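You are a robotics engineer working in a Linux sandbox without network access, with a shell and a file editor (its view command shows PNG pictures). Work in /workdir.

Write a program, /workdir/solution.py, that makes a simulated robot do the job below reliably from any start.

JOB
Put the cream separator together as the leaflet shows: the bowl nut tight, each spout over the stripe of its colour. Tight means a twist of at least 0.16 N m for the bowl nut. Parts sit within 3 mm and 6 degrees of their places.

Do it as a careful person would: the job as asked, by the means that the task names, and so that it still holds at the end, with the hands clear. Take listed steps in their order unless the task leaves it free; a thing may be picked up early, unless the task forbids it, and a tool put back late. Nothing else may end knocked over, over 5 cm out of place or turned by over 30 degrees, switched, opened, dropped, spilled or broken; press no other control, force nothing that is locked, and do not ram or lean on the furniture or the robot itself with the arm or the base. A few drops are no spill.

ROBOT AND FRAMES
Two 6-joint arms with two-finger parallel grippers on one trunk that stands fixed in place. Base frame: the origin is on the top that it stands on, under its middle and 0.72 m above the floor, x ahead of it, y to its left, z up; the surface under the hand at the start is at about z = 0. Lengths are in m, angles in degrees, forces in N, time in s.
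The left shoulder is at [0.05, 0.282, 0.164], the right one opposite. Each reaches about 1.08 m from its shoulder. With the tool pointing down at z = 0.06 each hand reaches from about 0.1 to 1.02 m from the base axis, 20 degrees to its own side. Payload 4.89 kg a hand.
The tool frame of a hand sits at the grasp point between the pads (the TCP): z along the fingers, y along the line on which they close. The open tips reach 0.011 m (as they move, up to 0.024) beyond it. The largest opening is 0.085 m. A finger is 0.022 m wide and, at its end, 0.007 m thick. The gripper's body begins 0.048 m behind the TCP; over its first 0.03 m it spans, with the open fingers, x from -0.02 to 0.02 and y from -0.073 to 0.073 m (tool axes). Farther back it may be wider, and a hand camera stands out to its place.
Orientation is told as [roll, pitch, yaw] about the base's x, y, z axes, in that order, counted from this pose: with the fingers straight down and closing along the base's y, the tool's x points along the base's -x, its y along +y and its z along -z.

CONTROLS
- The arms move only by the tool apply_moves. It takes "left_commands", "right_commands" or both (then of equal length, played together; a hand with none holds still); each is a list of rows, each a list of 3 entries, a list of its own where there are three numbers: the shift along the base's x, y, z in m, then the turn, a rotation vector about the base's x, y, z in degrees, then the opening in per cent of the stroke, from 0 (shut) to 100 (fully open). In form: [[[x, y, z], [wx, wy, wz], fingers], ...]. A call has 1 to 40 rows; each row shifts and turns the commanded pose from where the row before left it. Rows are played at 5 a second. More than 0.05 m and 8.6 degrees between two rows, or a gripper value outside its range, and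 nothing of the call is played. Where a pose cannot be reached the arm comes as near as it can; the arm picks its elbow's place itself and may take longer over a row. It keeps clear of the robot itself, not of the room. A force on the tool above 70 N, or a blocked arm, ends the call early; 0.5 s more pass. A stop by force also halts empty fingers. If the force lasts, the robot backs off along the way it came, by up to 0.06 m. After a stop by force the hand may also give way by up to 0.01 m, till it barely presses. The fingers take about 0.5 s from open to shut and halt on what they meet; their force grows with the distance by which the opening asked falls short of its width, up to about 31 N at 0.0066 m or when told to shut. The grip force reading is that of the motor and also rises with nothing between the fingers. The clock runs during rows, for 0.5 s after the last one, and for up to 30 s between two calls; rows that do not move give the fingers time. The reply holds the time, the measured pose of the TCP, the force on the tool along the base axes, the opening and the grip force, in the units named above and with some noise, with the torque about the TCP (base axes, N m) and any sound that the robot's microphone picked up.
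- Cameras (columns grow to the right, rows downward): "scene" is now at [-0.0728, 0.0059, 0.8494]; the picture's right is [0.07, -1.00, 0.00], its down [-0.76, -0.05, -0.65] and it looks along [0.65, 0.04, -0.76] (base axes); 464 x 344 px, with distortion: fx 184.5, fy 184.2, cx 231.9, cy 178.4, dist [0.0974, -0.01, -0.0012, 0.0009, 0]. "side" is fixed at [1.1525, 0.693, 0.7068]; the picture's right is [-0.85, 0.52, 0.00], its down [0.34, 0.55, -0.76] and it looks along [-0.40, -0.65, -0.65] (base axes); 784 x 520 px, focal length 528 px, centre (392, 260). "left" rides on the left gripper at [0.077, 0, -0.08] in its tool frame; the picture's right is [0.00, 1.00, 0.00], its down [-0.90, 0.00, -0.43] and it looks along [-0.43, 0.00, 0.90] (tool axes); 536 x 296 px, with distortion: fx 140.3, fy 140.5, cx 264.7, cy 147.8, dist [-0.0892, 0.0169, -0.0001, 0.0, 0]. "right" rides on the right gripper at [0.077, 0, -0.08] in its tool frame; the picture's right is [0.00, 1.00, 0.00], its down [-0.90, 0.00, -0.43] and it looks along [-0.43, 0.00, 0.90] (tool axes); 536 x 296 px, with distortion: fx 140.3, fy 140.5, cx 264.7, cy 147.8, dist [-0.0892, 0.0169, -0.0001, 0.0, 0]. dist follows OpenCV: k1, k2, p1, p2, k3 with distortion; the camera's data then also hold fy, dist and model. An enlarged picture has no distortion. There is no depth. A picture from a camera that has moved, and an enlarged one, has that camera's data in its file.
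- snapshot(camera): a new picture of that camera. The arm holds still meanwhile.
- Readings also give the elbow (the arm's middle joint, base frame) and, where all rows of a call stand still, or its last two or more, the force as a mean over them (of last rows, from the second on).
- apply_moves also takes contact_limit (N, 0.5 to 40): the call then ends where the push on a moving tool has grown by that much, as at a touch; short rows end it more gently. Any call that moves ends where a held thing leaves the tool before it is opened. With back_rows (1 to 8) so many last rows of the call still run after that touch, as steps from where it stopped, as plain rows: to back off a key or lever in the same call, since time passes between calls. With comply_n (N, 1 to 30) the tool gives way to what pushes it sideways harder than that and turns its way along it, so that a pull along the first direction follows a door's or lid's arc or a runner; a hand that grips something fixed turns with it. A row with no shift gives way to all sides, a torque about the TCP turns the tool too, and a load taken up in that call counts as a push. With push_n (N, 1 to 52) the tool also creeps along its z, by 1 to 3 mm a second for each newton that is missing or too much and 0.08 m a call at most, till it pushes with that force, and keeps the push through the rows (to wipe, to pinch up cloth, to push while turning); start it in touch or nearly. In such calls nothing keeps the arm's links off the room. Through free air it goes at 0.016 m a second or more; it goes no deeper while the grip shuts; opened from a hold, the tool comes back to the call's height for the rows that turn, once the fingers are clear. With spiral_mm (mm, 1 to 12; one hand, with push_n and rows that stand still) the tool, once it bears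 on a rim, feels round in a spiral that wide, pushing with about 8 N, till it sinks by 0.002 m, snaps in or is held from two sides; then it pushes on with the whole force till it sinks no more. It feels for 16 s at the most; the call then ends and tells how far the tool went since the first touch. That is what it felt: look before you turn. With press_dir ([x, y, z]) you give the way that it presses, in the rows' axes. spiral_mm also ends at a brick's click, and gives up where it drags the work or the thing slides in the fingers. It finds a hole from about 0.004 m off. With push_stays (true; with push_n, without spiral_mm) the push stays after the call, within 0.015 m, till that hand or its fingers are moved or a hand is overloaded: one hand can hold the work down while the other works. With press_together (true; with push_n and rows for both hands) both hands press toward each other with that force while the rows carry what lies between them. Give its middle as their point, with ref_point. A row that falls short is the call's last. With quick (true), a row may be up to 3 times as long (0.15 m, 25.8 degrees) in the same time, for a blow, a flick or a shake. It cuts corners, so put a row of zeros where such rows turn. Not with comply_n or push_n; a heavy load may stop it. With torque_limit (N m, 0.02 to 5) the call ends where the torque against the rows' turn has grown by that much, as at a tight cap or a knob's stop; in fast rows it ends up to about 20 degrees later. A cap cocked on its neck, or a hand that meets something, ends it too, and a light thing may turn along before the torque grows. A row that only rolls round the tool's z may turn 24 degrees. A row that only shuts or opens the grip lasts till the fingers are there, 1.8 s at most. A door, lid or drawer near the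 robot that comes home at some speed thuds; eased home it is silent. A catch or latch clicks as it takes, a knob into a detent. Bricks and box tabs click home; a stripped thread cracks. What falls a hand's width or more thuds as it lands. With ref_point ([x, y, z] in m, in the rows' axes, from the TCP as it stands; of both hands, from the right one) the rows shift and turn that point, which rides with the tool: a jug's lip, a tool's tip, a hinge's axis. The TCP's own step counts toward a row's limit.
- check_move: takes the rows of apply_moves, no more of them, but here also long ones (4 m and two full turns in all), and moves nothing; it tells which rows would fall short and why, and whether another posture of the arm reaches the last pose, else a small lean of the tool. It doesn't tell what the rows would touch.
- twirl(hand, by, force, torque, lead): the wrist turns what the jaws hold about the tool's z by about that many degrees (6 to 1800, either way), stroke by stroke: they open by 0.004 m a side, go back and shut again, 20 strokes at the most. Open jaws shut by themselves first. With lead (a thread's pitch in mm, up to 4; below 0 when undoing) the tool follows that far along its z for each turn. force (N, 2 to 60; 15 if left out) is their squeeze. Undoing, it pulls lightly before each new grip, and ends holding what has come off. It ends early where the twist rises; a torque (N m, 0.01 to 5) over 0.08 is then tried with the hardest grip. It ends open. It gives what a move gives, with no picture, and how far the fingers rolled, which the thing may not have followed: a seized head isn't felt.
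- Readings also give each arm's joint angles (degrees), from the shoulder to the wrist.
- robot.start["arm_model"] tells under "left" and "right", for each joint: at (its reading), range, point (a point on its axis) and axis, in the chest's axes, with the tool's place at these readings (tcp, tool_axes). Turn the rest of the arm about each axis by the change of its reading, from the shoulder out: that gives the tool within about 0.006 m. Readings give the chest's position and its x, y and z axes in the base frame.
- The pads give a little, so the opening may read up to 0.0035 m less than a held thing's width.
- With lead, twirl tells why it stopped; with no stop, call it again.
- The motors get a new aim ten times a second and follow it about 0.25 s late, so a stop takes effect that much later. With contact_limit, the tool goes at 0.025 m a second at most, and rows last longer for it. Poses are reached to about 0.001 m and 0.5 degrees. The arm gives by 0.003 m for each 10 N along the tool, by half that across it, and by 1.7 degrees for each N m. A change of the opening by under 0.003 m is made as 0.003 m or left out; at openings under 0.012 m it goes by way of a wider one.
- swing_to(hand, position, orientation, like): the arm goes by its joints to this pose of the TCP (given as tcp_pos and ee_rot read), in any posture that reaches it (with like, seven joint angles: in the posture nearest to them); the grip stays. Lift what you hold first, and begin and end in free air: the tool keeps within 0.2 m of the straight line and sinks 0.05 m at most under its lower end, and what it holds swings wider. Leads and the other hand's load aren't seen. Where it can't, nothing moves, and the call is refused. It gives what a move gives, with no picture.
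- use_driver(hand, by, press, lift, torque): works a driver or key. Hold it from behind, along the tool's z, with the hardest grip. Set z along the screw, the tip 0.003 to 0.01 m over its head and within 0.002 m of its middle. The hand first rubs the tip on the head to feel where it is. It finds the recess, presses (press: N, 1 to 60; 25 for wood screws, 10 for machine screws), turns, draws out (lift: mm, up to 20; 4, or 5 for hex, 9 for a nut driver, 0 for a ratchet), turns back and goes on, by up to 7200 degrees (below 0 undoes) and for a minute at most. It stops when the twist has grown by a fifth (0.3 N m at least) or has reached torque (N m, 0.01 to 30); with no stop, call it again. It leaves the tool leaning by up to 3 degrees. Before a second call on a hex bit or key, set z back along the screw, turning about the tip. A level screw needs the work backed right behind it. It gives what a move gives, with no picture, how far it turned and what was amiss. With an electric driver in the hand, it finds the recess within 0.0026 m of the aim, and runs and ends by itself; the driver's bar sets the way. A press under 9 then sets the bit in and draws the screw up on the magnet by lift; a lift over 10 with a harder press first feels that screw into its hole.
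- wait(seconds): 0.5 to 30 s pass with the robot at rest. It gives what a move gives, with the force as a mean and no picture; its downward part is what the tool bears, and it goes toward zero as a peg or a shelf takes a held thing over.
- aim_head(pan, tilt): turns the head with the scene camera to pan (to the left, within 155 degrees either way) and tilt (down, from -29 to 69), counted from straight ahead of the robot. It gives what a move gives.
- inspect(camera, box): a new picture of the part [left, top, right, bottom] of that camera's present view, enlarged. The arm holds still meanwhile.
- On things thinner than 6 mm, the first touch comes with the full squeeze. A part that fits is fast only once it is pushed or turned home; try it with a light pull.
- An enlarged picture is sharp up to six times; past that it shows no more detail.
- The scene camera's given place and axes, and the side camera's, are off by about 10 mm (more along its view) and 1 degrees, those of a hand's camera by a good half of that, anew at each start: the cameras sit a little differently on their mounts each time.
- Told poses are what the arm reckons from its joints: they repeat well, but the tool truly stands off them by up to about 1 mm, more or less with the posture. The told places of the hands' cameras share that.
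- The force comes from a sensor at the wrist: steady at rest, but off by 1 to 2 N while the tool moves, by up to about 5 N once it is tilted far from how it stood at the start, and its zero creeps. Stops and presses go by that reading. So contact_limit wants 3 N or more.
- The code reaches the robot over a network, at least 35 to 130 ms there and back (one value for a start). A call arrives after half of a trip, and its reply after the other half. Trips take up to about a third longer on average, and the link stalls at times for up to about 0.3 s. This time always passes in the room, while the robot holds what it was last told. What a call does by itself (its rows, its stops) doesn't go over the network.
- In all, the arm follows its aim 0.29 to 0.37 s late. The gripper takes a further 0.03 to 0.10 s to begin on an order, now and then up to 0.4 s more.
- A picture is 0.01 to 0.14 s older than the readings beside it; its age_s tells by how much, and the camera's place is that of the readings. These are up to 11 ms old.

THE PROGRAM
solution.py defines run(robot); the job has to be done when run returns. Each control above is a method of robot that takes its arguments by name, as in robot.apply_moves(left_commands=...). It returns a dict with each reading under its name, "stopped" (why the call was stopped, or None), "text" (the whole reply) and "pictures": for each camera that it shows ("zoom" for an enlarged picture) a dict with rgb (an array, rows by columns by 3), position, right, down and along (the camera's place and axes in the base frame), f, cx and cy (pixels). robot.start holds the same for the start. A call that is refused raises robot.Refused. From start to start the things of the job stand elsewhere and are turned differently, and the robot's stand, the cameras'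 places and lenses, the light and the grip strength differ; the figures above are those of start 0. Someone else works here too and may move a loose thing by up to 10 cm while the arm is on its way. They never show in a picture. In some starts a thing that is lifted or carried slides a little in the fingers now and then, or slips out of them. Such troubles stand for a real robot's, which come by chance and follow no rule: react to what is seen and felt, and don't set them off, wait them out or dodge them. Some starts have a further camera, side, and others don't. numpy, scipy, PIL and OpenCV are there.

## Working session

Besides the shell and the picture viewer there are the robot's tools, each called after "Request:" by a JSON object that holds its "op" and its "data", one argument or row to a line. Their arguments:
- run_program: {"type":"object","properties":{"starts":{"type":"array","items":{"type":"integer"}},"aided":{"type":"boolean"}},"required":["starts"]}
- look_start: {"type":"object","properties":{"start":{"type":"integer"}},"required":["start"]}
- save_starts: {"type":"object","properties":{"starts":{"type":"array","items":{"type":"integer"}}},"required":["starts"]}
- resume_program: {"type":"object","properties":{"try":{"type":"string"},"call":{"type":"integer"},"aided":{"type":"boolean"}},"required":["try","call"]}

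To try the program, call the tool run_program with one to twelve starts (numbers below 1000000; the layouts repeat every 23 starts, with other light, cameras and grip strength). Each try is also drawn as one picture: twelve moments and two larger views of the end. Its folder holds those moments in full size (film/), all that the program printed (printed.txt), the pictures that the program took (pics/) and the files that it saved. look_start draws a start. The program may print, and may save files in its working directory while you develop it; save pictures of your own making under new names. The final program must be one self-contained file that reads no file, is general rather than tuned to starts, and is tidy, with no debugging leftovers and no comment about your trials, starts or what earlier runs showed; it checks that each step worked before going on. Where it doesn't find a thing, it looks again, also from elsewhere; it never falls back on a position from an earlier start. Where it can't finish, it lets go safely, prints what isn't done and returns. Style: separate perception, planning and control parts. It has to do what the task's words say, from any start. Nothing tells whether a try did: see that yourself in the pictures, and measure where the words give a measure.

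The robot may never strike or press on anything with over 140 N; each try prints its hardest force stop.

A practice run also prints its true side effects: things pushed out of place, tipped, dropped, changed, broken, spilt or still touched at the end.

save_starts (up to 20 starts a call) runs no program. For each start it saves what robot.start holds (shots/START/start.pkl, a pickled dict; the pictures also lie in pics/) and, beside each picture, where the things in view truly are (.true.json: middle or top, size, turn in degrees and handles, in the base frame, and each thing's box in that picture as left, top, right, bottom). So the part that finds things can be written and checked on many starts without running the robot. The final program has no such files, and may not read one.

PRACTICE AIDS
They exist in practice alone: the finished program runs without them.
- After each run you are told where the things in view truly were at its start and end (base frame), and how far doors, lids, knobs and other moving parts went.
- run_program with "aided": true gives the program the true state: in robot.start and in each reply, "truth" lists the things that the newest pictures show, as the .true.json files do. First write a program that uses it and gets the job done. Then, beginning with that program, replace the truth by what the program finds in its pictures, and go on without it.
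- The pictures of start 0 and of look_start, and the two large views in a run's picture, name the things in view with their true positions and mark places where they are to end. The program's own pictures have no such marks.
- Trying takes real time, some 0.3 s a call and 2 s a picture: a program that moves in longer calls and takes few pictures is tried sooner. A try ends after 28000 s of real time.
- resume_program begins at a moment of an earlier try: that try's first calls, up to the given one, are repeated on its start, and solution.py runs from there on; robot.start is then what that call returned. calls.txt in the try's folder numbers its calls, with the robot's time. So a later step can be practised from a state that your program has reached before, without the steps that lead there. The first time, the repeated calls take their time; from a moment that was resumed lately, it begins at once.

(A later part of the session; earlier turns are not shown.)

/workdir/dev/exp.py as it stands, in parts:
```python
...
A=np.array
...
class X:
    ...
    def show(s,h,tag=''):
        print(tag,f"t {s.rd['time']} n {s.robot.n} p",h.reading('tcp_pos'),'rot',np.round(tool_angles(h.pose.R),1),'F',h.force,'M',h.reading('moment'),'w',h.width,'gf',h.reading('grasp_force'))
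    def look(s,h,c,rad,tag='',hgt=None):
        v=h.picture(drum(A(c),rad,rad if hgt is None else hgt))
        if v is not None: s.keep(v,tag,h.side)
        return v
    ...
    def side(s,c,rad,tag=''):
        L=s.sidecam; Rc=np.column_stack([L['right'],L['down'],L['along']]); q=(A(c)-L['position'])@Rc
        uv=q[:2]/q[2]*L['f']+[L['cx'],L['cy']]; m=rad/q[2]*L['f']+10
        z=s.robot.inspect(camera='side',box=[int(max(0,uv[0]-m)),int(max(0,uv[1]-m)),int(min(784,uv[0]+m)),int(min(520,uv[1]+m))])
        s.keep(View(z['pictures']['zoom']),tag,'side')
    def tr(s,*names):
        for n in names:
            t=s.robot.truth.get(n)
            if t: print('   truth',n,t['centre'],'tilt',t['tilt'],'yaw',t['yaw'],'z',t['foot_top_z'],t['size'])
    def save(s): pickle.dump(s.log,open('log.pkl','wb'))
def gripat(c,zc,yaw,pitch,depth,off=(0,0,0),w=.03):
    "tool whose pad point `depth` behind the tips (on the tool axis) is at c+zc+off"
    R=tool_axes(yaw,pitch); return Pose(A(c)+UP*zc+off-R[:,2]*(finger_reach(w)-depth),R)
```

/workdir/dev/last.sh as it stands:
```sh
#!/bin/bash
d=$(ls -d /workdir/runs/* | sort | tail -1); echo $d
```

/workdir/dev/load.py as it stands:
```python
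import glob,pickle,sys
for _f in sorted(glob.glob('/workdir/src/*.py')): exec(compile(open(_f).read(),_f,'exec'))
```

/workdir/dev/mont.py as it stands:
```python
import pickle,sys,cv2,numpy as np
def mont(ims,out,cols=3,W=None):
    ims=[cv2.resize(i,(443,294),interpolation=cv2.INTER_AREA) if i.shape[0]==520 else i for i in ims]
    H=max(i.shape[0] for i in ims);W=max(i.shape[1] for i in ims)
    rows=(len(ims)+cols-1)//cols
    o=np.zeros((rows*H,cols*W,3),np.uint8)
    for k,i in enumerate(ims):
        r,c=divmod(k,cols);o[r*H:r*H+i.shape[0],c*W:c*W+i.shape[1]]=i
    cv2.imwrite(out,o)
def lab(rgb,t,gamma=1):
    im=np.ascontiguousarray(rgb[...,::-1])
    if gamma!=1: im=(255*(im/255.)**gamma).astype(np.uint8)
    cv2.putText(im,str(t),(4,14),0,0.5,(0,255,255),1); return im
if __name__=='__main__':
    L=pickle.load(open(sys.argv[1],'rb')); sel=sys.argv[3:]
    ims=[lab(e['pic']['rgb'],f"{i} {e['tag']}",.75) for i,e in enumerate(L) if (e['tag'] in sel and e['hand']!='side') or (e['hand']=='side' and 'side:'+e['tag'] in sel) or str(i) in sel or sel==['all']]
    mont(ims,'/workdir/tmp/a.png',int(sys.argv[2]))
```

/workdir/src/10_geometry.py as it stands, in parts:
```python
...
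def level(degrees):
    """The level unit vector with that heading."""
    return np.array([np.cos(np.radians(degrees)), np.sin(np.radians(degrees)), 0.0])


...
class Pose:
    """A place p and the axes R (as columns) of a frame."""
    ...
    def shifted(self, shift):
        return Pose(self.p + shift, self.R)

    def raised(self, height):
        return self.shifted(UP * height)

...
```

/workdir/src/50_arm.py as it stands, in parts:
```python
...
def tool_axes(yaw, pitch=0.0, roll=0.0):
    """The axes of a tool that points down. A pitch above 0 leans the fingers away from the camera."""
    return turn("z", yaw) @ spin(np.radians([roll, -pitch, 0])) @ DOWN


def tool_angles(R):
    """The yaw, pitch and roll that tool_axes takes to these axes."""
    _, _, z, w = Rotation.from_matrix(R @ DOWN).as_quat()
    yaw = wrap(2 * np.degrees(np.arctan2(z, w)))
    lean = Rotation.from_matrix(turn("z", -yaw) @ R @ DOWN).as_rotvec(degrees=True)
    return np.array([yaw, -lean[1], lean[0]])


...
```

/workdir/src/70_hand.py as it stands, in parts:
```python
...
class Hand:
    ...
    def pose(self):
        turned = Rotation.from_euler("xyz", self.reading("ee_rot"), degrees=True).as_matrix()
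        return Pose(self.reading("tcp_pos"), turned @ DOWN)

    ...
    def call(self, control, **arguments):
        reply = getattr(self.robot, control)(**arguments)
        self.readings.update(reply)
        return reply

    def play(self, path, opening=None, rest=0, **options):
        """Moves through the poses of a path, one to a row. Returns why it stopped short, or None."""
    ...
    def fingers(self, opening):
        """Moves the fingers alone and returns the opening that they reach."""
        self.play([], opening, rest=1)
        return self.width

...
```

View /workdir/tmp/a.png

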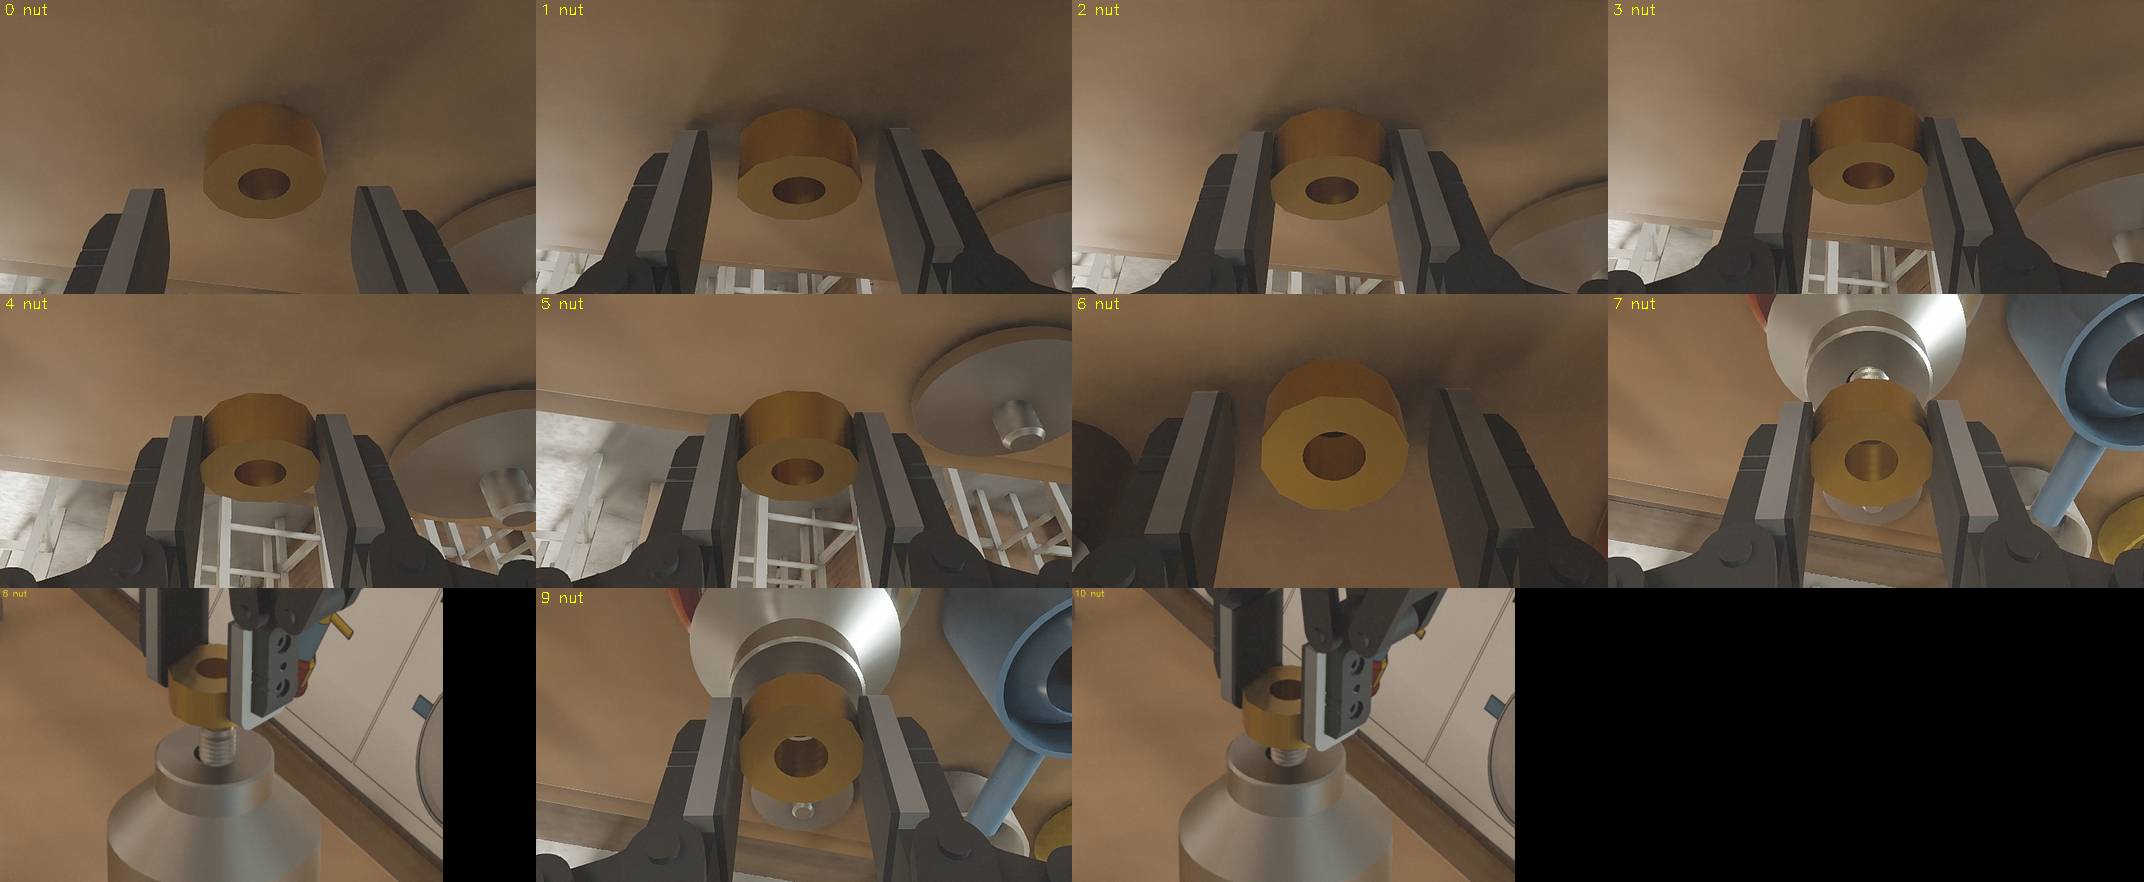

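```bash
cd /workdir; cat > solution.py <<'E'
exec(open('/workdir/dev/exp.py').read())
def run(robot):
    x=X(robot); h=x.R; B=A([.7212,-.0106,0])
    def both(t): x.show(h,t); x.look(h,B+UP*.18,.025,'nut');x.side(B+UP*.18,.03,'nut'); x.tr('bowl foot','bowl hood')
    h.play([],rest=5,push_n=10,spiral_mm=3); both('spiral')
    for k in range(4):
        r=h.call('twirl',hand='right',by=360,force=15,torque=.25,lead=1.75); both('twirl')
    x.save()
E
```

```text
(no output)
```

Request:
{"op": "resume_program", "data": {
  "try": "009_start0",
  "call": 201,
  "aided": true
}}

```text
start 0: the program ran to its end; ended at 434 s after 18 calls; force stops 0; side effects: none; picture: runs/010_start0/film.png
truly, at the start (base frame, m): bowl foot middle [0.664, -0.132, 0.058], turned -93.0 degrees; brass distributor middle [0.822, -0.125, 0.039], turned -15.0 degrees; cone disc middle [0.921, -0.386, 0.03], turned 90.0 degrees; cone disc middle [0.921, -0.296, 0.03], turned 90.0 degrees; rubber ring middle [0.656, -0.386, 0.025], turned 90.0 degrees; cone disc middle [0.921, -0.206, 0.03], turned 90.0 degrees; cone disc middle [0.836, -0.386, 0.03], turned 90.0 degrees; cone disc middle [0.836, -0.296, 0.03], turned 90.0 degrees; bowl hood middle [0.656, -0.271, 0.042], turned 90.0 degrees; cone disc middle [0.836, -0.206, 0.03], turned 90.0 degrees; cone disc middle [0.751, -0.386, 0.03], turned 90.0 degrees; cone disc middle [0.751, -0.296, 0.03], turned 90.0 degrees; milk tank middle [0.681, 0.34, 0.05], turned 68.0 degrees; green top cone middle [0.751, -0.206, 0.036], turned 90.0 degrees; blue milk spout middle [0.76, 0.139, 0.053], turned 0.0 degrees; tap stopper middle [0.571, 0.088, 0.015], turned 72.0 degrees
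truly, at the end (base frame, m): bowl foot middle [0.721, -0.011, 0.134], turned -95.0 degrees; rubber ring middle [0.721, -0.012, 0.105], turned 86.0 degrees; bowl hood middle [0.722, -0.011, 0.139], turned 88.0 degrees; milk tank middle [0.681, 0.34, 0.05], turned 68.0 degrees; blue milk spout middle [0.761, 0.139, 0.053], turned 0.0 degrees; tap stopper middle [0.571, 0.088, 0.015], turned 72.0 degrees; yellow cream spout middle [0.901, 0.329, 0.027], turned 90.0 degrees; float chamber middle [0.908, 0.164, 0.032], turned 90.0 degrees; tin float middle [0.908, 0.046, 0.024], turned 90.0 degrees; bowl nut middle [0.721, -0.011, 0.181], turned -59.0 degrees; separator stand middle [0.721, -0.011, 0.054], turned 90.0 degrees; drying board middle [0.768, -0.003, 0.021], turned 90.0 degrees; separator leaflet middle [0.456, -0.263, 0.133], turned 91.0 degrees
  > the right tool went since the first touch: [-0.0017, -0.0011, -0.0007]
spiral t 315.1 n 3 p [ 0.7185 -0.0116  0.2077] rot [14.4  0.8 -0.1] F [4.2 1.6 7.4] M [ 0.12 -0.15  0.  ] w 0.0289 gf 31.0
   truth bowl foot [0.72, -0.011, 0.134] tilt 1 yaw -89.0 z [0.086, 0.183] [0.072, 0.072, 0.096]
   truth bowl hood [0.721, -0.012, 0.139] tilt 1 yaw 94.0 z [0.107, 0.172] [0.071, 0.071, 0.064]
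  > fingers rolled: 360.0
  > strokes: 4
twirl t 345.6 n 6 p [ 0.7203 -0.01    0.2062] rot [14.7  0.  -0.5] F [ 0.1 -0.3  0. ] M [ 0.06  0.   -0.02] w 0.0445 gf 0.1
   truth bowl foot [0.721, -0.011, 0.134] tilt 0 yaw -90.0 z [0.086, 0.182] [0.072, 0.072, 0.096]
   truth bowl hood [0.721, -0.011, 0.139] tilt 0 yaw 93.0 z [0.107, 0.171] [0.071, 0.071, 0.064]
  > fingers rolled: 360.0
  > strokes: 4
twirl t 374.9 n 9 p [ 0.7208 -0.0098  0.2048] rot [15.1 -0.3 -0.5] F [-0.1  0.   0.3] M [ 0.01 -0.02 -0.02] w 0.0445 gf 0.1
   truth bowl foot [0.721, -0.01, 0.134] tilt 0 yaw -93.0 z [0.086, 0.182] [0.072, 0.072, 0.096]
   truth bowl hood [0.722, -0.01, 0.139] tilt 0 yaw 91.0 z [0.107, 0.171] [0.071, 0.071, 0.064]
  > fingers rolled: 360.0
  > strokes: 4
twirl t 404.5 n 12 p [ 0.7211 -0.0097  0.2026] rot [15.4 -0.6 -1.2] F [ 0.2 -0.3 -0.1] M [ 0.05  0.02 -0.02] w 0.0445 gf 0.0
   truth bowl foot [0.721, -0.011, 0.134] tilt 0 yaw -94.0 z [0.086, 0.182] [0.072, 0.072, 0.096]
   truth bowl hood [0.722, -0.011, 0.139] tilt 0 yaw 89.0 z [0.107, 0.171] [0.071, 0.071, 0.064]
  > fingers rolled: 360.0
  > strokes: 4
twirl t 433.8 n 15 p [ 0.7212 -0.0101  0.2012] rot [15.6 -0.3 -2.4] F [ 0.3 -0.3 -0.1] M [ 0.05  0.03 -0.02] w 0.0445 gf 0.2
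   truth bowl foot [0.721, -0.011, 0.134] tilt 0 yaw -95.0 z [0.086, 0.182] [0.072, 0.072, 0.096]
   truth bowl hood [0.722, -0.011, 0.139] tilt 0 yaw 88.0 z [0.107, 0.171] [0.071, 0.071, 0.064]
```

```bash
cd /workdir; python3 dev/mont.py $(dev/last.sh)/log.pkl 4 all; cat $(dev/last.sh)/printed.txt | head -12
```

```text
  > the right tool went since the first touch: [-0.0017, -0.0011, -0.0007]
spiral t 315.1 n 3 p [ 0.7185 -0.0116  0.2077] rot [14.4  0.8 -0.1] F [4.2 1.6 7.4] M [ 0.12 -0.15  0.  ] w 0.0289 gf 31.0
   truth bowl foot [0.72, -0.011, 0.134] tilt 1 yaw -89.0 z [0.086, 0.183] [0.072, 0.072, 0.096]
   truth bowl hood [0.721, -0.012, 0.139] tilt 1 yaw 94.0 z [0.107, 0.172] [0.071, 0.071, 0.064]
  > fingers rolled: 360.0
  > strokes: 4
twirl t 345.6 n 6 p [ 0.7203 -0.01    0.2062] rot [14.7  0.  -0.5] F [ 0.1 -0.3  0. ] M [ 0.06  0.   -0.02] w 0.0445 gf 0.1
   truth bowl foot [0.721, -0.011, 0.134] tilt 0 yaw -90.0 z [0.086, 0.182] [0.072, 0.072, 0.096]
   truth bowl hood [0.721, -0.011, 0.139] tilt 0 yaw 93.0 z [0.107, 0.171] [0.071, 0.071, 0.064]
  > fingers rolled: 360.0
  > strokes: 4
twirl t 374.9 n 9 p [ 0.7208 -0.0098  0.2048] rot [15.1 -0.3 -0.5] F [-0.1  0.   0.3] M [ 0.01 -0.02 -0.02] w 0.0445 gf 0.1
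```

View /workdir/tmp/a.png

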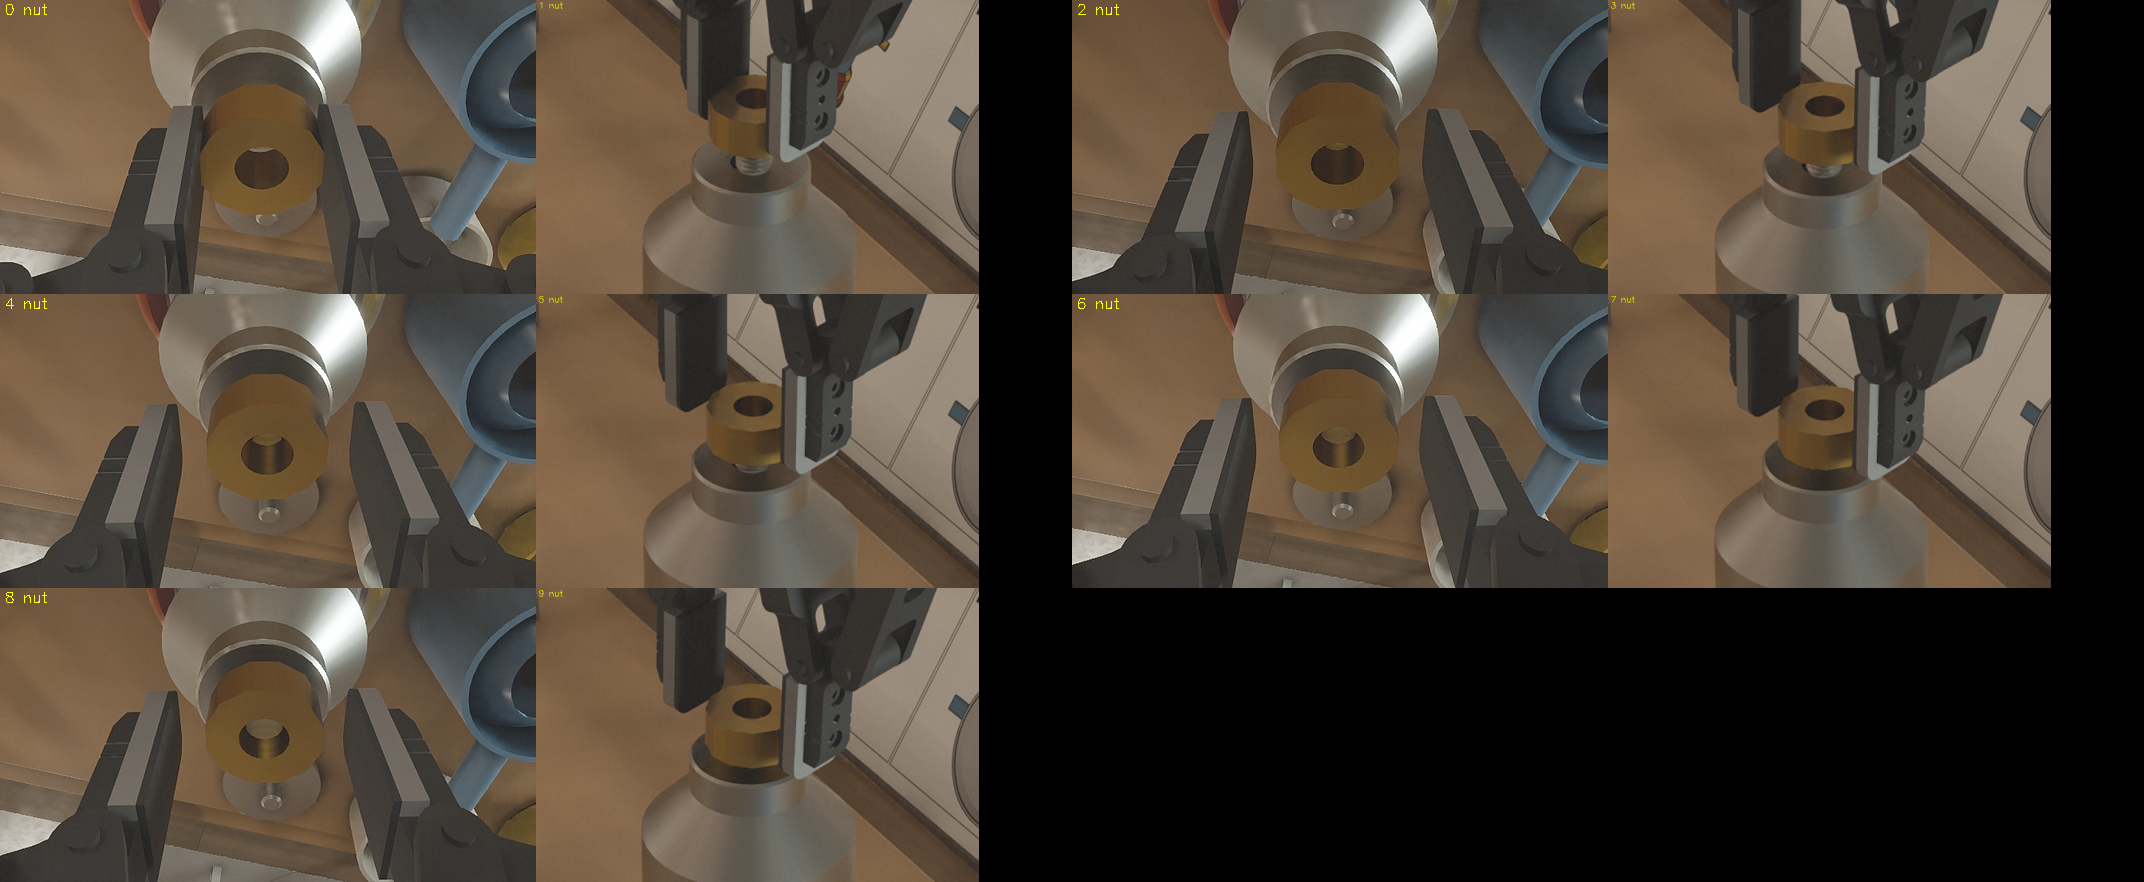

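```bash
cd /workdir
cat > solution.py <<'E'
exec(open('/workdir/dev/exp.py').read())
def run(robot):
    x=X(robot); h=x.R; B=A([.7212,-.0106,0])
    def both(t): x.show(h,t); x.side(B+UP*.18,.03,'nut'); x.tr('bowl foot','bowl hood','bowl nut')
    def roll(y0,y1,z,lead):
        n=int(np.ceil(abs(y1-y0)/20)); return [Pose([B[0],B[1],z-lead*(y0-y)/360],tool_axes(y)) for y in np.linspace(y0,y1,n+1)[1:]]
    yaw=15; z=h.pose.p[2]-.0008
    for k in range(9):
        stop=h.play(roll(yaw,-138,z,.00175),torque_limit=.07); z=h.aim.p[2]; yaw=tool_angles(h.aim.R)[0]; both(f'stroke {k}')
        if stop: break
        h.fingers(.038); h.play(roll(-138,182,z,0)); yaw=182; h.fingers(0)
    h.fingers(.038); h.go(Pose(h.aim.p,tool_axes(60)))
    for k in range(3):
        r=h.call('twirl',hand='right',by=360,force=25,torque=.24,lead=1.75); both('twirl'); print(r['text'][-400:])
        if r['stopped']: break
    h.aim=h.pose; h.go(h.aim.raised(.05),opening=.05); h.go(Pose((.65,-.35,.35),tool_axes(0)))
    h=x.L
    def pp(name,true,c,yaw0,yaw1,zc,depth,w,zseat,yaw,pitch,wall=0,rad=.05,up=.02,top=.185,cz=0):
        c=A(c)
        def g(c,dy): return gripat(c,zc,yaw+dy,pitch,depth,level(yaw+dy+90)*wall,w=w)
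        dy=yaw1-yaw0; H=top+up
        h.go(g(c*[.9,1,0]+UP*.16,0),g(c,0).raised(.06),g(c,0).raised(.025),opening=w+.013,rest=1); x.look(h,c+UP*zc,rad,name,.015)
        h.go(g(c,0),step=.006,contact_limit=5); x.show(h,'at'); h.fingers(0); x.show(h,name+' grip')
        h.go(g(c,0).raised(.03),step=.01,rest=1); x.show(h,'lift'); x.look(h,c+UP*(zc+.02),rad,name,.02); x.tr(true)
        h.go(g(c,0).raised(.1),g(A([.72,.16,H]),dy/2),g(B+UP*H,dy),step=.03,rest=2); x.show(h,'over'); x.look(h,B+UP*(H+zc*.6),rad+.01,name,.03); x.side(B+UP*H,.06,name); x.tr(true)
        t=x.robot.truth[true]; e=(B+level(t['yaw'])*cz-t['centre'])*[1,1,0]; print('e',np.round(e,4))
        h.go(g(B+e+UP*H,dy),g(B+e+UP*(zseat+.02),dy),step=.01,contact_limit=5)
        h.go(g(B+e+UP*(zseat-.006),dy),step=.003,contact_limit=5); print(name,'bottom z',round(h.pose.p[2]-g(B,dy).p[2],4),h.force); x.side(B+UP*(zseat+.02),.06,name); x.tr(true)
        h.fingers(w+.01); h.go(h.aim.raised(.05),step=.015,rest=1); x.look(h,B+UP*(zseat+zc),rad+.01,name,.02); x.side(B+UP*(zseat+.02),.06,name); x.tr(true)
        h.go(h.aim.shifted(A([-.03,.12,0])))
    pp('blue','blue milk spout',[.7261,.1398,.01],0,-90,.0863,.010,.004,.0802,35,20,wall=.0467,cz=.0345)
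    pp('yellow','yellow cream spout',[.9011,.2949,.01],90,90,.034,.010,.004,.16,-168,-25,wall=.0467,cz=.034)
    pp('chamber','float chamber',[.9081,.1649,.01],0,0,.0446,.013,.004,.188,-175,-30,wall=.0467,top=.195)
    pp('float','tin float',[.908,.0469,.01],0,0,.0225,.004,.016,.199,-180,-20,rad=.04,top=.233)
    for p,yw in (((.62,.1,.13),0),((.6,.14,.1),-90),((.58,.06,.1),90),((.62,.1,.12),-160)):
        h.go(Pose(p,tool_axes(yw)),opening=STROKE,rest=1) if yw==0 else h.go(Pose(A(p)+[-.04,.05,.03],tool_axes(yw)),rest=1) if yw==-90 else None
    x.look(h,[.571,.088,.015],.05,'stopper',.01)
    h.go(h.aim.raised(.1))
    pp('tank','milk tank',[.6811,.3403,.01],0,0,.0235,.009,.023,.226,-20,0,rad=.09,top=.233)
    x.save()
E
```

```text
(no output)
```

Request:
{"op": "resume_program", "data": {
  "try": "009_start0",
  "call": 201,
  "aided": true
}}

```text
start 0: the program ran to its end; ended at 592 s after 139 calls; force stops 0; side effects: sep tank is still touched; picture: runs/011_start0/film.png
truly, at the start (base frame, m): bowl foot middle [0.664, -0.132, 0.058], turned -93.0 degrees; brass distributor middle [0.822, -0.125, 0.039], turned -15.0 degrees; cone disc middle [0.921, -0.386, 0.03], turned 90.0 degrees; cone disc middle [0.921, -0.296, 0.03], turned 90.0 degrees; rubber ring middle [0.656, -0.386, 0.025], turned 90.0 degrees; cone disc middle [0.921, -0.206, 0.03], turned 90.0 degrees; cone disc middle [0.836, -0.386, 0.03], turned 90.0 degrees; cone disc middle [0.836, -0.296, 0.03], turned 90.0 degrees; bowl hood middle [0.656, -0.271, 0.042], turned 90.0 degrees; cone disc middle [0.836, -0.206, 0.03], turned 90.0 degrees; cone disc middle [0.751, -0.386, 0.03], turned 90.0 degrees; cone disc middle [0.751, -0.296, 0.03], turned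 90.0 degrees; milk tank middle [0.681, 0.34, 0.05], turned 68.0 degrees; green top cone middle [0.751, -0.206, 0.036], turned 90.0 degrees; blue milk spout middle [0.76, 0.139, 0.053], turned 0.0 degrees; tap stopper middle [0.571, 0.088, 0.015], turned 72.0 degrees
truly, at the end (base frame, m): bowl foot middle [0.722, -0.011, 0.134], turned -94.0 degrees; rubber ring middle [0.722, -0.012, 0.104], turned 87.0 degrees; bowl hood middle [0.722, -0.011, 0.139], turned 89.0 degrees; milk tank middle [0.716, 0.014, 0.272], turned 68.0 degrees; blue milk spout middle [0.722, -0.043, 0.127], turned -89.0 degrees; tap stopper middle [0.571, 0.088, 0.015], turned 72.0 degrees; yellow cream spout middle [0.721, 0.031, 0.179], turned 88.0 degrees; float chamber middle [0.718, 0.003, 0.217], turned 89.0 degrees; tin float middle [0.717, 0.008, 0.219], turned 90.0 degrees; bowl nut middle [0.722, -0.011, 0.177], turned -123.0 degrees; separator stand middle [0.721, -0.011, 0.054], turned 90.0 degrees; separator leaflet middle [0.456, -0.263, 0.133], turned 91.0 degrees; drying board middle [0.768, -0.003, 0.021], turned 90.0 degrees

e [-0.0018  0.0004 -0.    ]
  > stopped in row 9 (left hand): the force on the tool changed by as much as was asked; 
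chamber bottom z 0.188 [-1.6 -0.6  2.2]
   truth float chamber [0.721, -0.011, 0.212] tilt 2 yaw 89.0 z [0.188, 0.236] [0.097, 0.097, 0.044]
   truth float chamber [0.721, -0.011, 0.21] tilt 0 yaw 89.0 z [0.188, 0.232] [0.097, 0.097, 0.044]
at t 542.9 n 103 p [0.9006 0.0474 0.0524] rot [-1.80e+02 -2.01e+01 -1.00e-01] F [-1.9 -0.3  1.4] M [ 0.03 -0.22  0.06] w 0.0289 gf 0.0
float grip t 544.1 n 104 p [0.9006 0.0474 0.0522] rot [-1.80e+02 -2.01e+01 -1.00e-01] F [-2.1 -0.4  1.3] M [ 0.05 -0.23  0.07] w 0.0161 gf 30.6
lift t 545.6 n 105 p [0.9008 0.0476 0.0825] rot [-1.80e+02 -2.01e+01 -1.00e-01] F [-1.9 -0.1  0.6] M [ 0.   -0.24  0.04] w 0.0161 gf 30.7
   truth tin float [0.908, 0.047, 0.054] tilt 0 yaw 90.0 z [0.04, 0.068] [0.078, 0.078, 0.028]
over t 550.5 n 107 p [ 0.7144 -0.0096  0.295 ] rot [-1.80e+02 -2.01e+01 -1.00e-01] F [-1.4  0.5  0.4] M [-0.07 -0.16 -0.01] w 0.0161 gf 30.7
   truth tin float [0.722, -0.01, 0.267] tilt 0 yaw 90.0 z [0.253, 0.281] [0.078, 0.078, 0.028]
e [-0.0008 -0.0006 -0.    ]
  > stopped in row 9 (left hand): the force on the tool changed by as much as was asked; 
float bottom z 0.1984 [-1.4 -0.5  1.7]
   truth tin float [0.721, -0.011, 0.212] tilt 0 yaw 90.0 z [0.198, 0.226] [0.078, 0.078, 0.028]
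   truth tin float [0.721, -0.011, 0.212] tilt 0 yaw 90.0 z [0.198, 0.226] [0.078, 0.078, 0.028]
at t 575.7 n 124 p [0.6805 0.341  0.0489] rot [-19.7   0.1  -0.2] F [-0.6 -0.1  0.4] M [ 0.04 -0.08  0.02] w 0.0356 gf 0.1
tank grip t 576.8 n 125 p [0.6805 0.341  0.0491] rot [-19.7   0.1  -0.2] F [0.1 0.4 0.5] M [-0.03 -0.03  0.04] w 0.0239 gf 30.7
lift t 578.4 n 126 p [0.6796 0.3409 0.0785] rot [-19.7   0.1  -0.2] F [-0.4 -0.4 -2.8] M [ 0.08 -0.04 -0.01] w 0.0239 gf 30.8
   truth milk tank [0.68, 0.34, 0.08] tilt 0 yaw 68.0 z [0.039, 0.12] [0.184, 0.184, 0.08]
over t 583.0 n 128 p [ 0.7209 -0.0095  0.2915] rot [-19.7   0.1  -0.2] F [-0.2  0.  -1.7] M [ 0.02 -0.03  0.  ] w 0.0239 gf 30.7
   truth milk tank [0.721, -0.01, 0.293] tilt 0 yaw 68.0 z [0.252, 0.333] [0.184, 0.184, 0.08]
e [ 0.0002 -0.0006 -0.    ]
  > stopped in row 9 (left hand): the force on the tool changed by as much as was asked; 
tank bottom z 0.2259 [-0.8 -0.1 -1.6]
   truth milk tank [0.722, -0.011, 0.266] tilt 0 yaw 68.0 z [0.226, 0.306] [0.184, 0.184, 0.08]
   truth milk tank [0.722, -0.011, 0.266] tilt 0 yaw 68.0 z [0.226, 0.306] [0.184, 0.184, 0.08]
```

```bash
cd /workdir; python3 dev/mont.py $(dev/last.sh)/log.pkl 5 all; cat $(dev/last.sh)/printed.txt | cut -c1-190
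```

```text
stroke 0 t 300.1 n 3 p [ 0.7218 -0.0105  0.2076] rot [-138.2   -0.    -0.2] F [0.7 1.9 3. ] M [0.22 0.08 0.01] w 0.0291 gf 31.2
   truth bowl foot [0.721, -0.011, 0.134] tilt 1 yaw -96.0 z [0.086, 0.183] [0.072, 0.072, 0.096]
   truth bowl hood [0.722, -0.012, 0.139] tilt 1 yaw 87.0 z [0.107, 0.172] [0.071, 0.071, 0.064]
   truth bowl nut [0.721, -0.012, 0.188] tilt 1 yaw 144.0 z [0.181, 0.194] [0.03, 0.03, 0.013]
stroke 1 t 311.6 n 8 p [ 0.7216 -0.0106  0.2052] rot [-137.9    0.     0.3] F [-0.4  0.6  0.3] M [-0.02 -0.01  0.  ] w 0.0296 gf 30.9
   truth bowl foot [0.721, -0.011, 0.134] tilt 0 yaw -97.0 z [0.086, 0.182] [0.072, 0.072, 0.096]
   truth bowl hood [0.722, -0.011, 0.139] tilt 0 yaw 86.0 z [0.107, 0.171] [0.071, 0.071, 0.064]
   truth bowl nut [0.721, -0.011, 0.186] tilt 0 yaw -176.0 z [0.179, 0.192] [0.03, 0.03, 0.013]
stroke 2 t 323.9 n 13 p [ 0.7215 -0.0106  0.2038] rot [-1.381e+02 -2.000e-01  1.000e-01] F [0.6 1.  0. ] M [0.02 0.08 0.  ] w 0.0299 gf 30.9
   truth bowl foot [0.721, -0.011, 0.134] tilt 0 yaw -97.0 z [0.086, 0.182] [0.072, 0.072, 0.096]
   truth bowl hood [0.722, -0.012, 0.139] tilt 0 yaw 86.0 z [0.107, 0.171] [0.071, 0.071, 0.064]
   truth bowl nut [0.721, -0.011, 0.184] tilt 0 yaw -136.0 z [0.178, 0.191] [0.03, 0.03, 0.013]
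stroke 3 t 335.0 n 18 p [ 0.7215 -0.0107  0.2019] rot [-1.38e+02 -1.00e-01  1.00e-01] F [ 0.3 -0.4  0.1] M [0.05 0.07 0.  ] w 0.0291 gf 30.7
   truth bowl foot [0.721, -0.011, 0.134] tilt 0 yaw -98.0 z [0.086, 0.182] [0.072, 0.072, 0.096]
   truth bowl hood [0.722, -0.012, 0.139] tilt 0 yaw 86.0 z [0.107, 0.171] [0.071, 0.071, 0.064]
   truth bowl nut [0.721, -0.011, 0.183] tilt 0 yaw -96.0 z [0.176, 0.189] [0.03, 0.03, 0.013]
stroke 4 t 346.5 n 23 p [ 0.7215 -0.0106  0.2003] rot [-138.1    0.     0.2] F [-0.4 -0.1  0.1] M [ 0.02 -0.02  0.02] w 0.0296 gf 30.2
   truth bowl foot [0.721, -0.011, 0.134] tilt 0 yaw -98.0 z [0.086, 0.182] [0.072, 0.072, 0.096]
   truth bowl hood [0.722, -0.012, 0.139] tilt 0 yaw 85.0 z [0.107, 0.171] [0.071, 0.071, 0.064]
   truth bowl nut [0.721, -0.011, 0.181] tilt 0 yaw -56.0 z [0.175, 0.188] [0.03, 0.03, 0.013]
stroke 5 t 359.3 n 28 p [ 0.7222 -0.0105  0.1987] rot [-1.382e+02 -1.000e-01  1.000e-01] F [0.2 0.3 0. ] M [-0.02  0.01  0.  ] w 0.0299 gf 30.7
   truth bowl foot [0.722, -0.011, 0.134] tilt 0 yaw -99.0 z [0.086, 0.182] [0.072, 0.072, 0.096]
   truth bowl hood [0.722, -0.012, 0.139] tilt 0 yaw 84.0 z [0.107, 0.171] [0.071, 0.071, 0.064]
   truth bowl nut [0.722, -0.012, 0.18] tilt 0 yaw -16.0 z [0.173, 0.186] [0.03, 0.03, 0.013]
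stroke 6 t 372.4 n 33 p [ 0.7216 -0.0106  0.1974] rot [-1.38e+02 -2.00e-01  1.00e-01] F [0.5 0.8 0.2] M [0.07 0.   0.  ] w 0.0291 gf 30.7
   truth bowl foot [0.721, -0.011, 0.134] tilt 0 yaw -99.0 z [0.086, 0.182] [0.072, 0.072, 0.096]
   truth bowl hood [0.722, -0.012, 0.139] tilt 0 yaw 84.0 z [0.107, 0.171] [0.071, 0.071, 0.064]
   truth bowl nut [0.721, -0.011, 0.178] tilt 0 yaw 25.0 z [0.172, 0.185] [0.03, 0.03, 0.013]
  > stopped in row 10 (right hand): the torque grew by the amount asked; the commanded pose is now the measured one
stroke 7 t 381.1 n 38 p [ 0.7211 -0.0108  0.1964] rot [32.5  0.1  0. ] F [-1.7 -1.1  2.7] M [ 0.02 -0.1  -0.03] w 0.0296 gf 30.4
   truth bowl foot [0.721, -0.011, 0.134] tilt 0 yaw -103.0 z [0.086, 0.182] [0.072, 0.072, 0.096]
   truth bowl hood [0.722, -0.012, 0.139] tilt 0 yaw 80.0 z [0.107, 0.171] [0.071, 0.071, 0.064]
   truth bowl nut [0.721, -0.011, 0.177] tilt 0 yaw -124.0 z [0.171, 0.184] [0.03, 0.03, 0.013]
  > fingers rolled: 360.0
  > strokes: 3
twirl t 404.4 n 42 p [ 0.7218 -0.0101  0.1971] rot [-1.176e+02 -0.000e+00  1.000e-01] F [0.1 0.1 0.1] M [ 0.    0.01 -0.03] w 0.0447 gf 0.0
   truth bowl foot [0.721, -0.011, 0.134] tilt 0 yaw -97.0 z [0.086, 0.182] [0.072, 0.072, 0.096]
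   truth bowl hood [0.722, -0.012, 0.139] tilt 0 yaw 86.0 z [0.107, 0.171] [0.071, 0.071, 0.064]
   truth bowl nut [0.721, -0.011, 0.177] tilt 0 yaw -123.0 z [0.171, 0.184] [0.03, 0.03, 0.013]
0.1, 0.1]
right_mean force: [0.26, -0.03, -0.28]
right_moment: [0.0, 0.01, -0.03]
right_gripper_width: 0.0447
right_grasp_force: 0.0
right_joint angles: [21.9, 40.7, 0.0, 56.1, 96.9, 90.1, 139.5]
right_elbow: [0.3148, -0.3099, 0.486]
chest position: [0.0002, -0.0001, 0.1639]
chest axes: [[1.0, 0.0, 0.0], [0.0, 1.0, 0.0], [0.0, 0.0, 1.0]]
head pan, tilt: [3.9, 49.4]
fingers rolled: 360.0
strokes: 3
  > fingers rolled: 360.0
  > strokes: 3
twirl t 433.6 n 44 p [ 0.7223 -0.0097  0.1987] rot [-117.4    0.2   -0.3] F [ 0.2 -0.3  0. ] M [ 0.05  0.03 -0.04] w 0.0447 gf 0.0
   truth bowl foot [0.722, -0.011, 0.134] tilt 0 yaw -95.0 z [0.086, 0.182] [0.072, 0.072, 0.096]
   truth bowl hood [0.722, -0.011, 0.139] tilt 0 yaw 88.0 z [0.107, 0.171] [0.071, 0.071, 0.064]
   truth bowl nut [0.722, -0.011, 0.177] tilt 0 yaw -123.0 z [0.171, 0.184] [0.03, 0.03, 0.013]
.3, 0.0]
right_mean force: [0.07, -0.37, -0.39]
right_moment: [0.05, 0.03, -0.04]
right_gripper_width: 0.0447
right_grasp_force: 0.0
right_joint angles: [21.8, 41.1, 0.0, 55.3, 95.9, 89.9, 139.2]
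right_elbow: [0.3171, -0.3098, 0.485]
chest position: [0.0002, -0.0001, 0.1639]
chest axes: [[1.0, 0.0, 0.0], [0.0, 1.0, 0.0], [0.0, 0.0, 1.0]]
head pan, tilt: [3.9, 49.4]
fingers rolled: 360.0
strokes: 3
  > fingers rolled: 360.0
  > strokes: 3
twirl t 462.7 n 46 p [ 0.7218 -0.0105  0.1999] rot [-117.3   -0.     0. ] F [ 0.2 -0.4 -0.1] M [ 0.07  0.03 -0.03] w 0.0447 gf 0.0
   truth bowl foot [0.722, -0.011, 0.134] tilt 0 yaw -94.0 z [0.086, 0.182] [0.072, 0.072, 0.096]
   truth bowl hood [0.722, -0.011, 0.139] tilt 0 yaw 89.0 z [0.107, 0.171] [0.071, 0.071, 0.064]
   truth bowl nut [0.722, -0.011, 0.177] tilt 0 yaw -123.0 z [0.171, 0.184] [0.03, 0.03, 0.013]
4, -0.1]
right_mean force: [0.23, -0.09, -0.44]
right_moment: [0.07, 0.03, -0.03]
right_gripper_width: 0.0447
right_grasp_force: 0.0
right_joint angles: [21.8, 40.7, 0.0, 55.7, 96.4, 90.0, 139.1]
right_elbow: [0.3149, -0.3101, 0.486]
chest position: [0.0002, -0.0001, 0.1639]
chest axes: [[1.0, 0.0, 0.0], [0.0, 1.0, 0.0], [0.0, 0.0, 1.0]]
head pan, tilt: [3.9, 49.4]
fingers rolled: 360.0
strokes: 3
at t 472.5 n 52 p [0.6956 0.1749 0.1105] rot [35.1 19.8 -0.2] F [-1.9 -0.7  2.5] M [ 0.09 -0.2   0.04] w 0.0172 gf 0.0
blue grip t 473.6 n 53 p [0.6955 0.175  0.1104] rot [35.  19.8  0. ] F [-1.6 -0.3  1.7] M [ 0.09 -0.09  0.04] w 0.0047 gf 28.0
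lift t 475.2 n 54 p [0.6951 0.1753 0.14  ] rot [35.1 19.7 -0.1] F [-0.9 -1.  -0.3] M [ 0.16 -0.06  0.03] w 0.0047 gf 28.4
   truth blue milk spout [0.761, 0.14, 0.083] tilt 1 yaw 1.0 z [0.039, 0.127] [0.166, 0.097, 0.086]
over t 479.6 n 56 p [0.7568 0.0205 0.3049] rot [-54.8  20.    0.1] F [-0.6  0.5  0. ] M [ 0.06 -0.08  0.04] w 0.0047 gf 28.4
   truth blue milk spout [0.722, -0.046, 0.249] tilt 1 yaw -89.0 z [0.204, 0.293] [0.166, 0.097, 0.086]
e [-0.0002  0.0009 -0.    ]
  > stopped in row 9 (left hand): the force on the tool changed by as much as was asked; 
blue bottom z 0.0799 [-0.9  0.5  1.8]
   truth blue milk spout [0.723, -0.045, 0.124] tilt 1 yaw -89.0 z [0.08, 0.169] [0.166, 0.097, 0.086]
   truth blue milk spout [0.723, -0.045, 0.123] tilt 0 yaw -89.0 z [0.08, 0.166] [0.166, 0.097, 0.086]
at t 498.8 n 69 p [0.9054 0.2465 0.0578] rot [-168.1  -24.8   -0.4] F [-1.7 -0.1  1.2] M [ 0.   -0.17  0.05] w 0.0169 gf 0.0
yellow grip t 499.9 n 70 p [0.9054 0.2465 0.0578] rot [-168.1  -24.8   -0.2] F [-1.5 -0.5  1.6] M [-0.04 -0.16  0.06] w 0.0047 gf 28.0
lift t 501.5 n 71 p [0.9055 0.2468 0.0878] rot [-168.   -24.8   -0.3] F [-1.9 -0.4  0.4] M [-0.02 -0.22  0.04] w 0.0047 gf 28.5
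   truth yellow cream spout [0.904, 0.328, 0.058] tilt 1 yaw 88.0 z [0.04, 0.077] [0.166, 0.097, 0.034]
over t 506.3 n 73 p [ 0.7254 -0.0587  0.253 ] rot [-168.1  -24.8   -0.3] F [-2.  -0.4  0.4] M [-0.01 -0.22  0.05] w 0.0047 gf 28.0
   truth yellow cream spout [0.724, 0.022, 0.224] tilt 1 yaw 88.0 z [0.205, 0.243] [0.166, 0.097, 0.034]
e [-0.0016  0.0014 -0.    ]
  > stopped in row 9 (left hand): the force on the tool changed by as much as was asked; 
yellow bottom z 0.1604 [-1.1 -0.4  1.9]
   truth yellow cream spout [0.723, 0.024, 0.179] tilt 1 yaw 88.0 z [0.16, 0.198] [0.166, 0.097, 0.034]
   truth yellow cream spout [0.723, 0.024, 0.177] tilt 0 yaw 88.0 z [0.16, 0.194] [0.166, 0.097, 0.034]
at t 520.2 n 86 p [0.9055 0.1176 0.0648] rot [-1.752e+02 -3.020e+01 -1.000e-01] F [-2.  -0.9  1.6] M [ 0.09 -0.15  0.13] w 0.0169 gf 0.1
chamber grip t 521.3 n 87 p [0.9055 0.1176 0.0647] rot [-175.1  -30.2    0. ] F [-2.  -0.6  1.1] M [-0.01 -0.18  0.1 ] w 0.0052 gf 28.7
lift t 522.9 n 88 p [0.9056 0.1175 0.0944] rot [-175.2  -30.1    0. ] F [-1.4 -0.4  0.1] M [-0.02 -0.16  0.07] w 0.0052 gf 28.4
   truth float chamber [0.91, 0.164, 0.063] tilt 2 yaw 88.0 z [0.039, 0.087] [0.097, 0.097, 0.044]
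over t 527.5 n 90 p [ 0.7193 -0.0574  0.2693] rot [-175.2  -30.2    0. ] F [-1.7 -0.2  0.4] M [-0.01 -0.15  0.07] w 0.0052 gf 28.6
   truth float chamber [0.723, -0.011, 0.238] tilt 2 yaw 89.0 z [0.214, 0.262] [0.097, 0.097, 0.044]
e [-0.0018  0.0004 -0.    ]
  > stopped in row 9 (left hand): the force on the tool changed by as much as was asked; 
chamber bottom z 0.188 [-1.6 -0.6  2.2]
   truth float chamber [0.721, -0.011, 0.212] tilt 2 yaw 89.0 z [0.188, 0.236] [0.097, 0.097, 0.044]
   truth float chamber [0.721, -0.011, 0.21] tilt 0 yaw 89.0 z [0.188, 0.232] [0.097, 0.097, 0.044]
at t 542.9 n 103 p [0.9006 0.0474 0.0524] rot [-1.80e+02 -2.01e+01 -1.00e-01] F [-1.9 -0.3  1.4] M [ 0.03 -0.22  0.06] w 0.0289 gf 0.0
float grip t 544.1 n 104 p [0.9006 0.0474 0.0522] rot [-1.80e+02 -2.01e+01 -1.00e-01] F [-2.1 -0.4  1.3] M [ 0.05 -0.23  0.07] w 0.0161 gf 30.6
lift t 545.6 n 105 p [0.9008 0.0476 0.0825] rot [-1.80e+02 -2.01e+01 -1.00e-01] F [-1.9 -0.1  0.6] M [ 0.   -0.24  0.04] w 0.0161 gf 30.7
   truth tin float [0.908, 0.047, 0.054] tilt 0 yaw 90.0 z [0.04, 0.068] [0.078, 0.078, 0.028]
over t 550.5 n 107 p [ 0.7144 -0.0096  0.295 ] rot [-1.80e+02 -2.01e+01 -1.00e-01] F [-1.4  0.5  0.4] M [-0.07 -0.16 -0.01] w 0.0161 gf 30.7
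   truth tin float [0.722, -0.01, 0.267] tilt 0 yaw 90.0 z [0.253, 0.281] [0.078, 0.078, 0.028]
e [-0.0008 -0.0006 -0.    ]
  > stopped in row 9 (left hand): the force on the tool changed by as much as was asked; 
float bottom z 0.1984 [-1.4 -0.5  1.7]
   truth tin float [0.721, -0.011, 0.212] tilt 0 yaw 90.0 z [0.198, 0.226] [0.078, 0.078, 0.028]
   truth tin float [0.721, -0.011, 0.212] tilt 0 yaw 90.0 z [0.198, 0.226] [0.078, 0.078, 0.028]
at t 575.7 n 124 p [0.6805 0.341  0.0489] rot [-19.7   0.1  -0.2] F [-0.6 -0.1  0.4] M [ 0.04 -0.08  0.02] w 0.0356 gf 0.1
tank grip t 576.8 n 125 p [0.6805 0.341  0.0491] rot [-19.7   0.1  -0.2] F [0.1 0.4 0.5] M [-0.03 -0.03  0.04] w 0.0239 gf 30.7
lift t 578.4 n 126 p [0.6796 0.3409 0.0785] rot [-19.7   0.1  -0.2] F [-0.4 -0.4 -2.8] M [ 0.08 -0.04 -0.01] w 0.0239 gf 30.8
   truth milk tank [0.68, 0.34, 0.08] tilt 0 yaw 68.0 z [0.039, 0.12] [0.184, 0.184, 0.08]
over t 583.0 n 128 p [ 0.7209 -0.0095  0.2915] rot [-19.7   0.1  -0.2] F [-0.2  0.  -1.7] M [ 0.02 -0.03  0.  ] w 0.0239 gf 30.7
   truth milk tank [0.721, -0.01, 0.293] tilt 0 yaw 68.0 z [0.252, 0.333] [0.184, 0.184, 0.08]
e [ 0.0002 -0.0006 -0.    ]
  > stopped in row 9 (left hand): the force on the tool changed by as much as was asked; 
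tank bottom z 0.2259 [-0.8 -0.1 -1.6]
   truth milk tank [0.722, -0.011, 0.266] tilt 0 yaw 68.0 z [0.226, 0.306] [0.184, 0.184, 0.08]
   truth milk tank [0.722, -0.011, 0.266] tilt 0 yaw 68.0 z [0.226, 0.306] [0.184, 0.184, 0.08]
```

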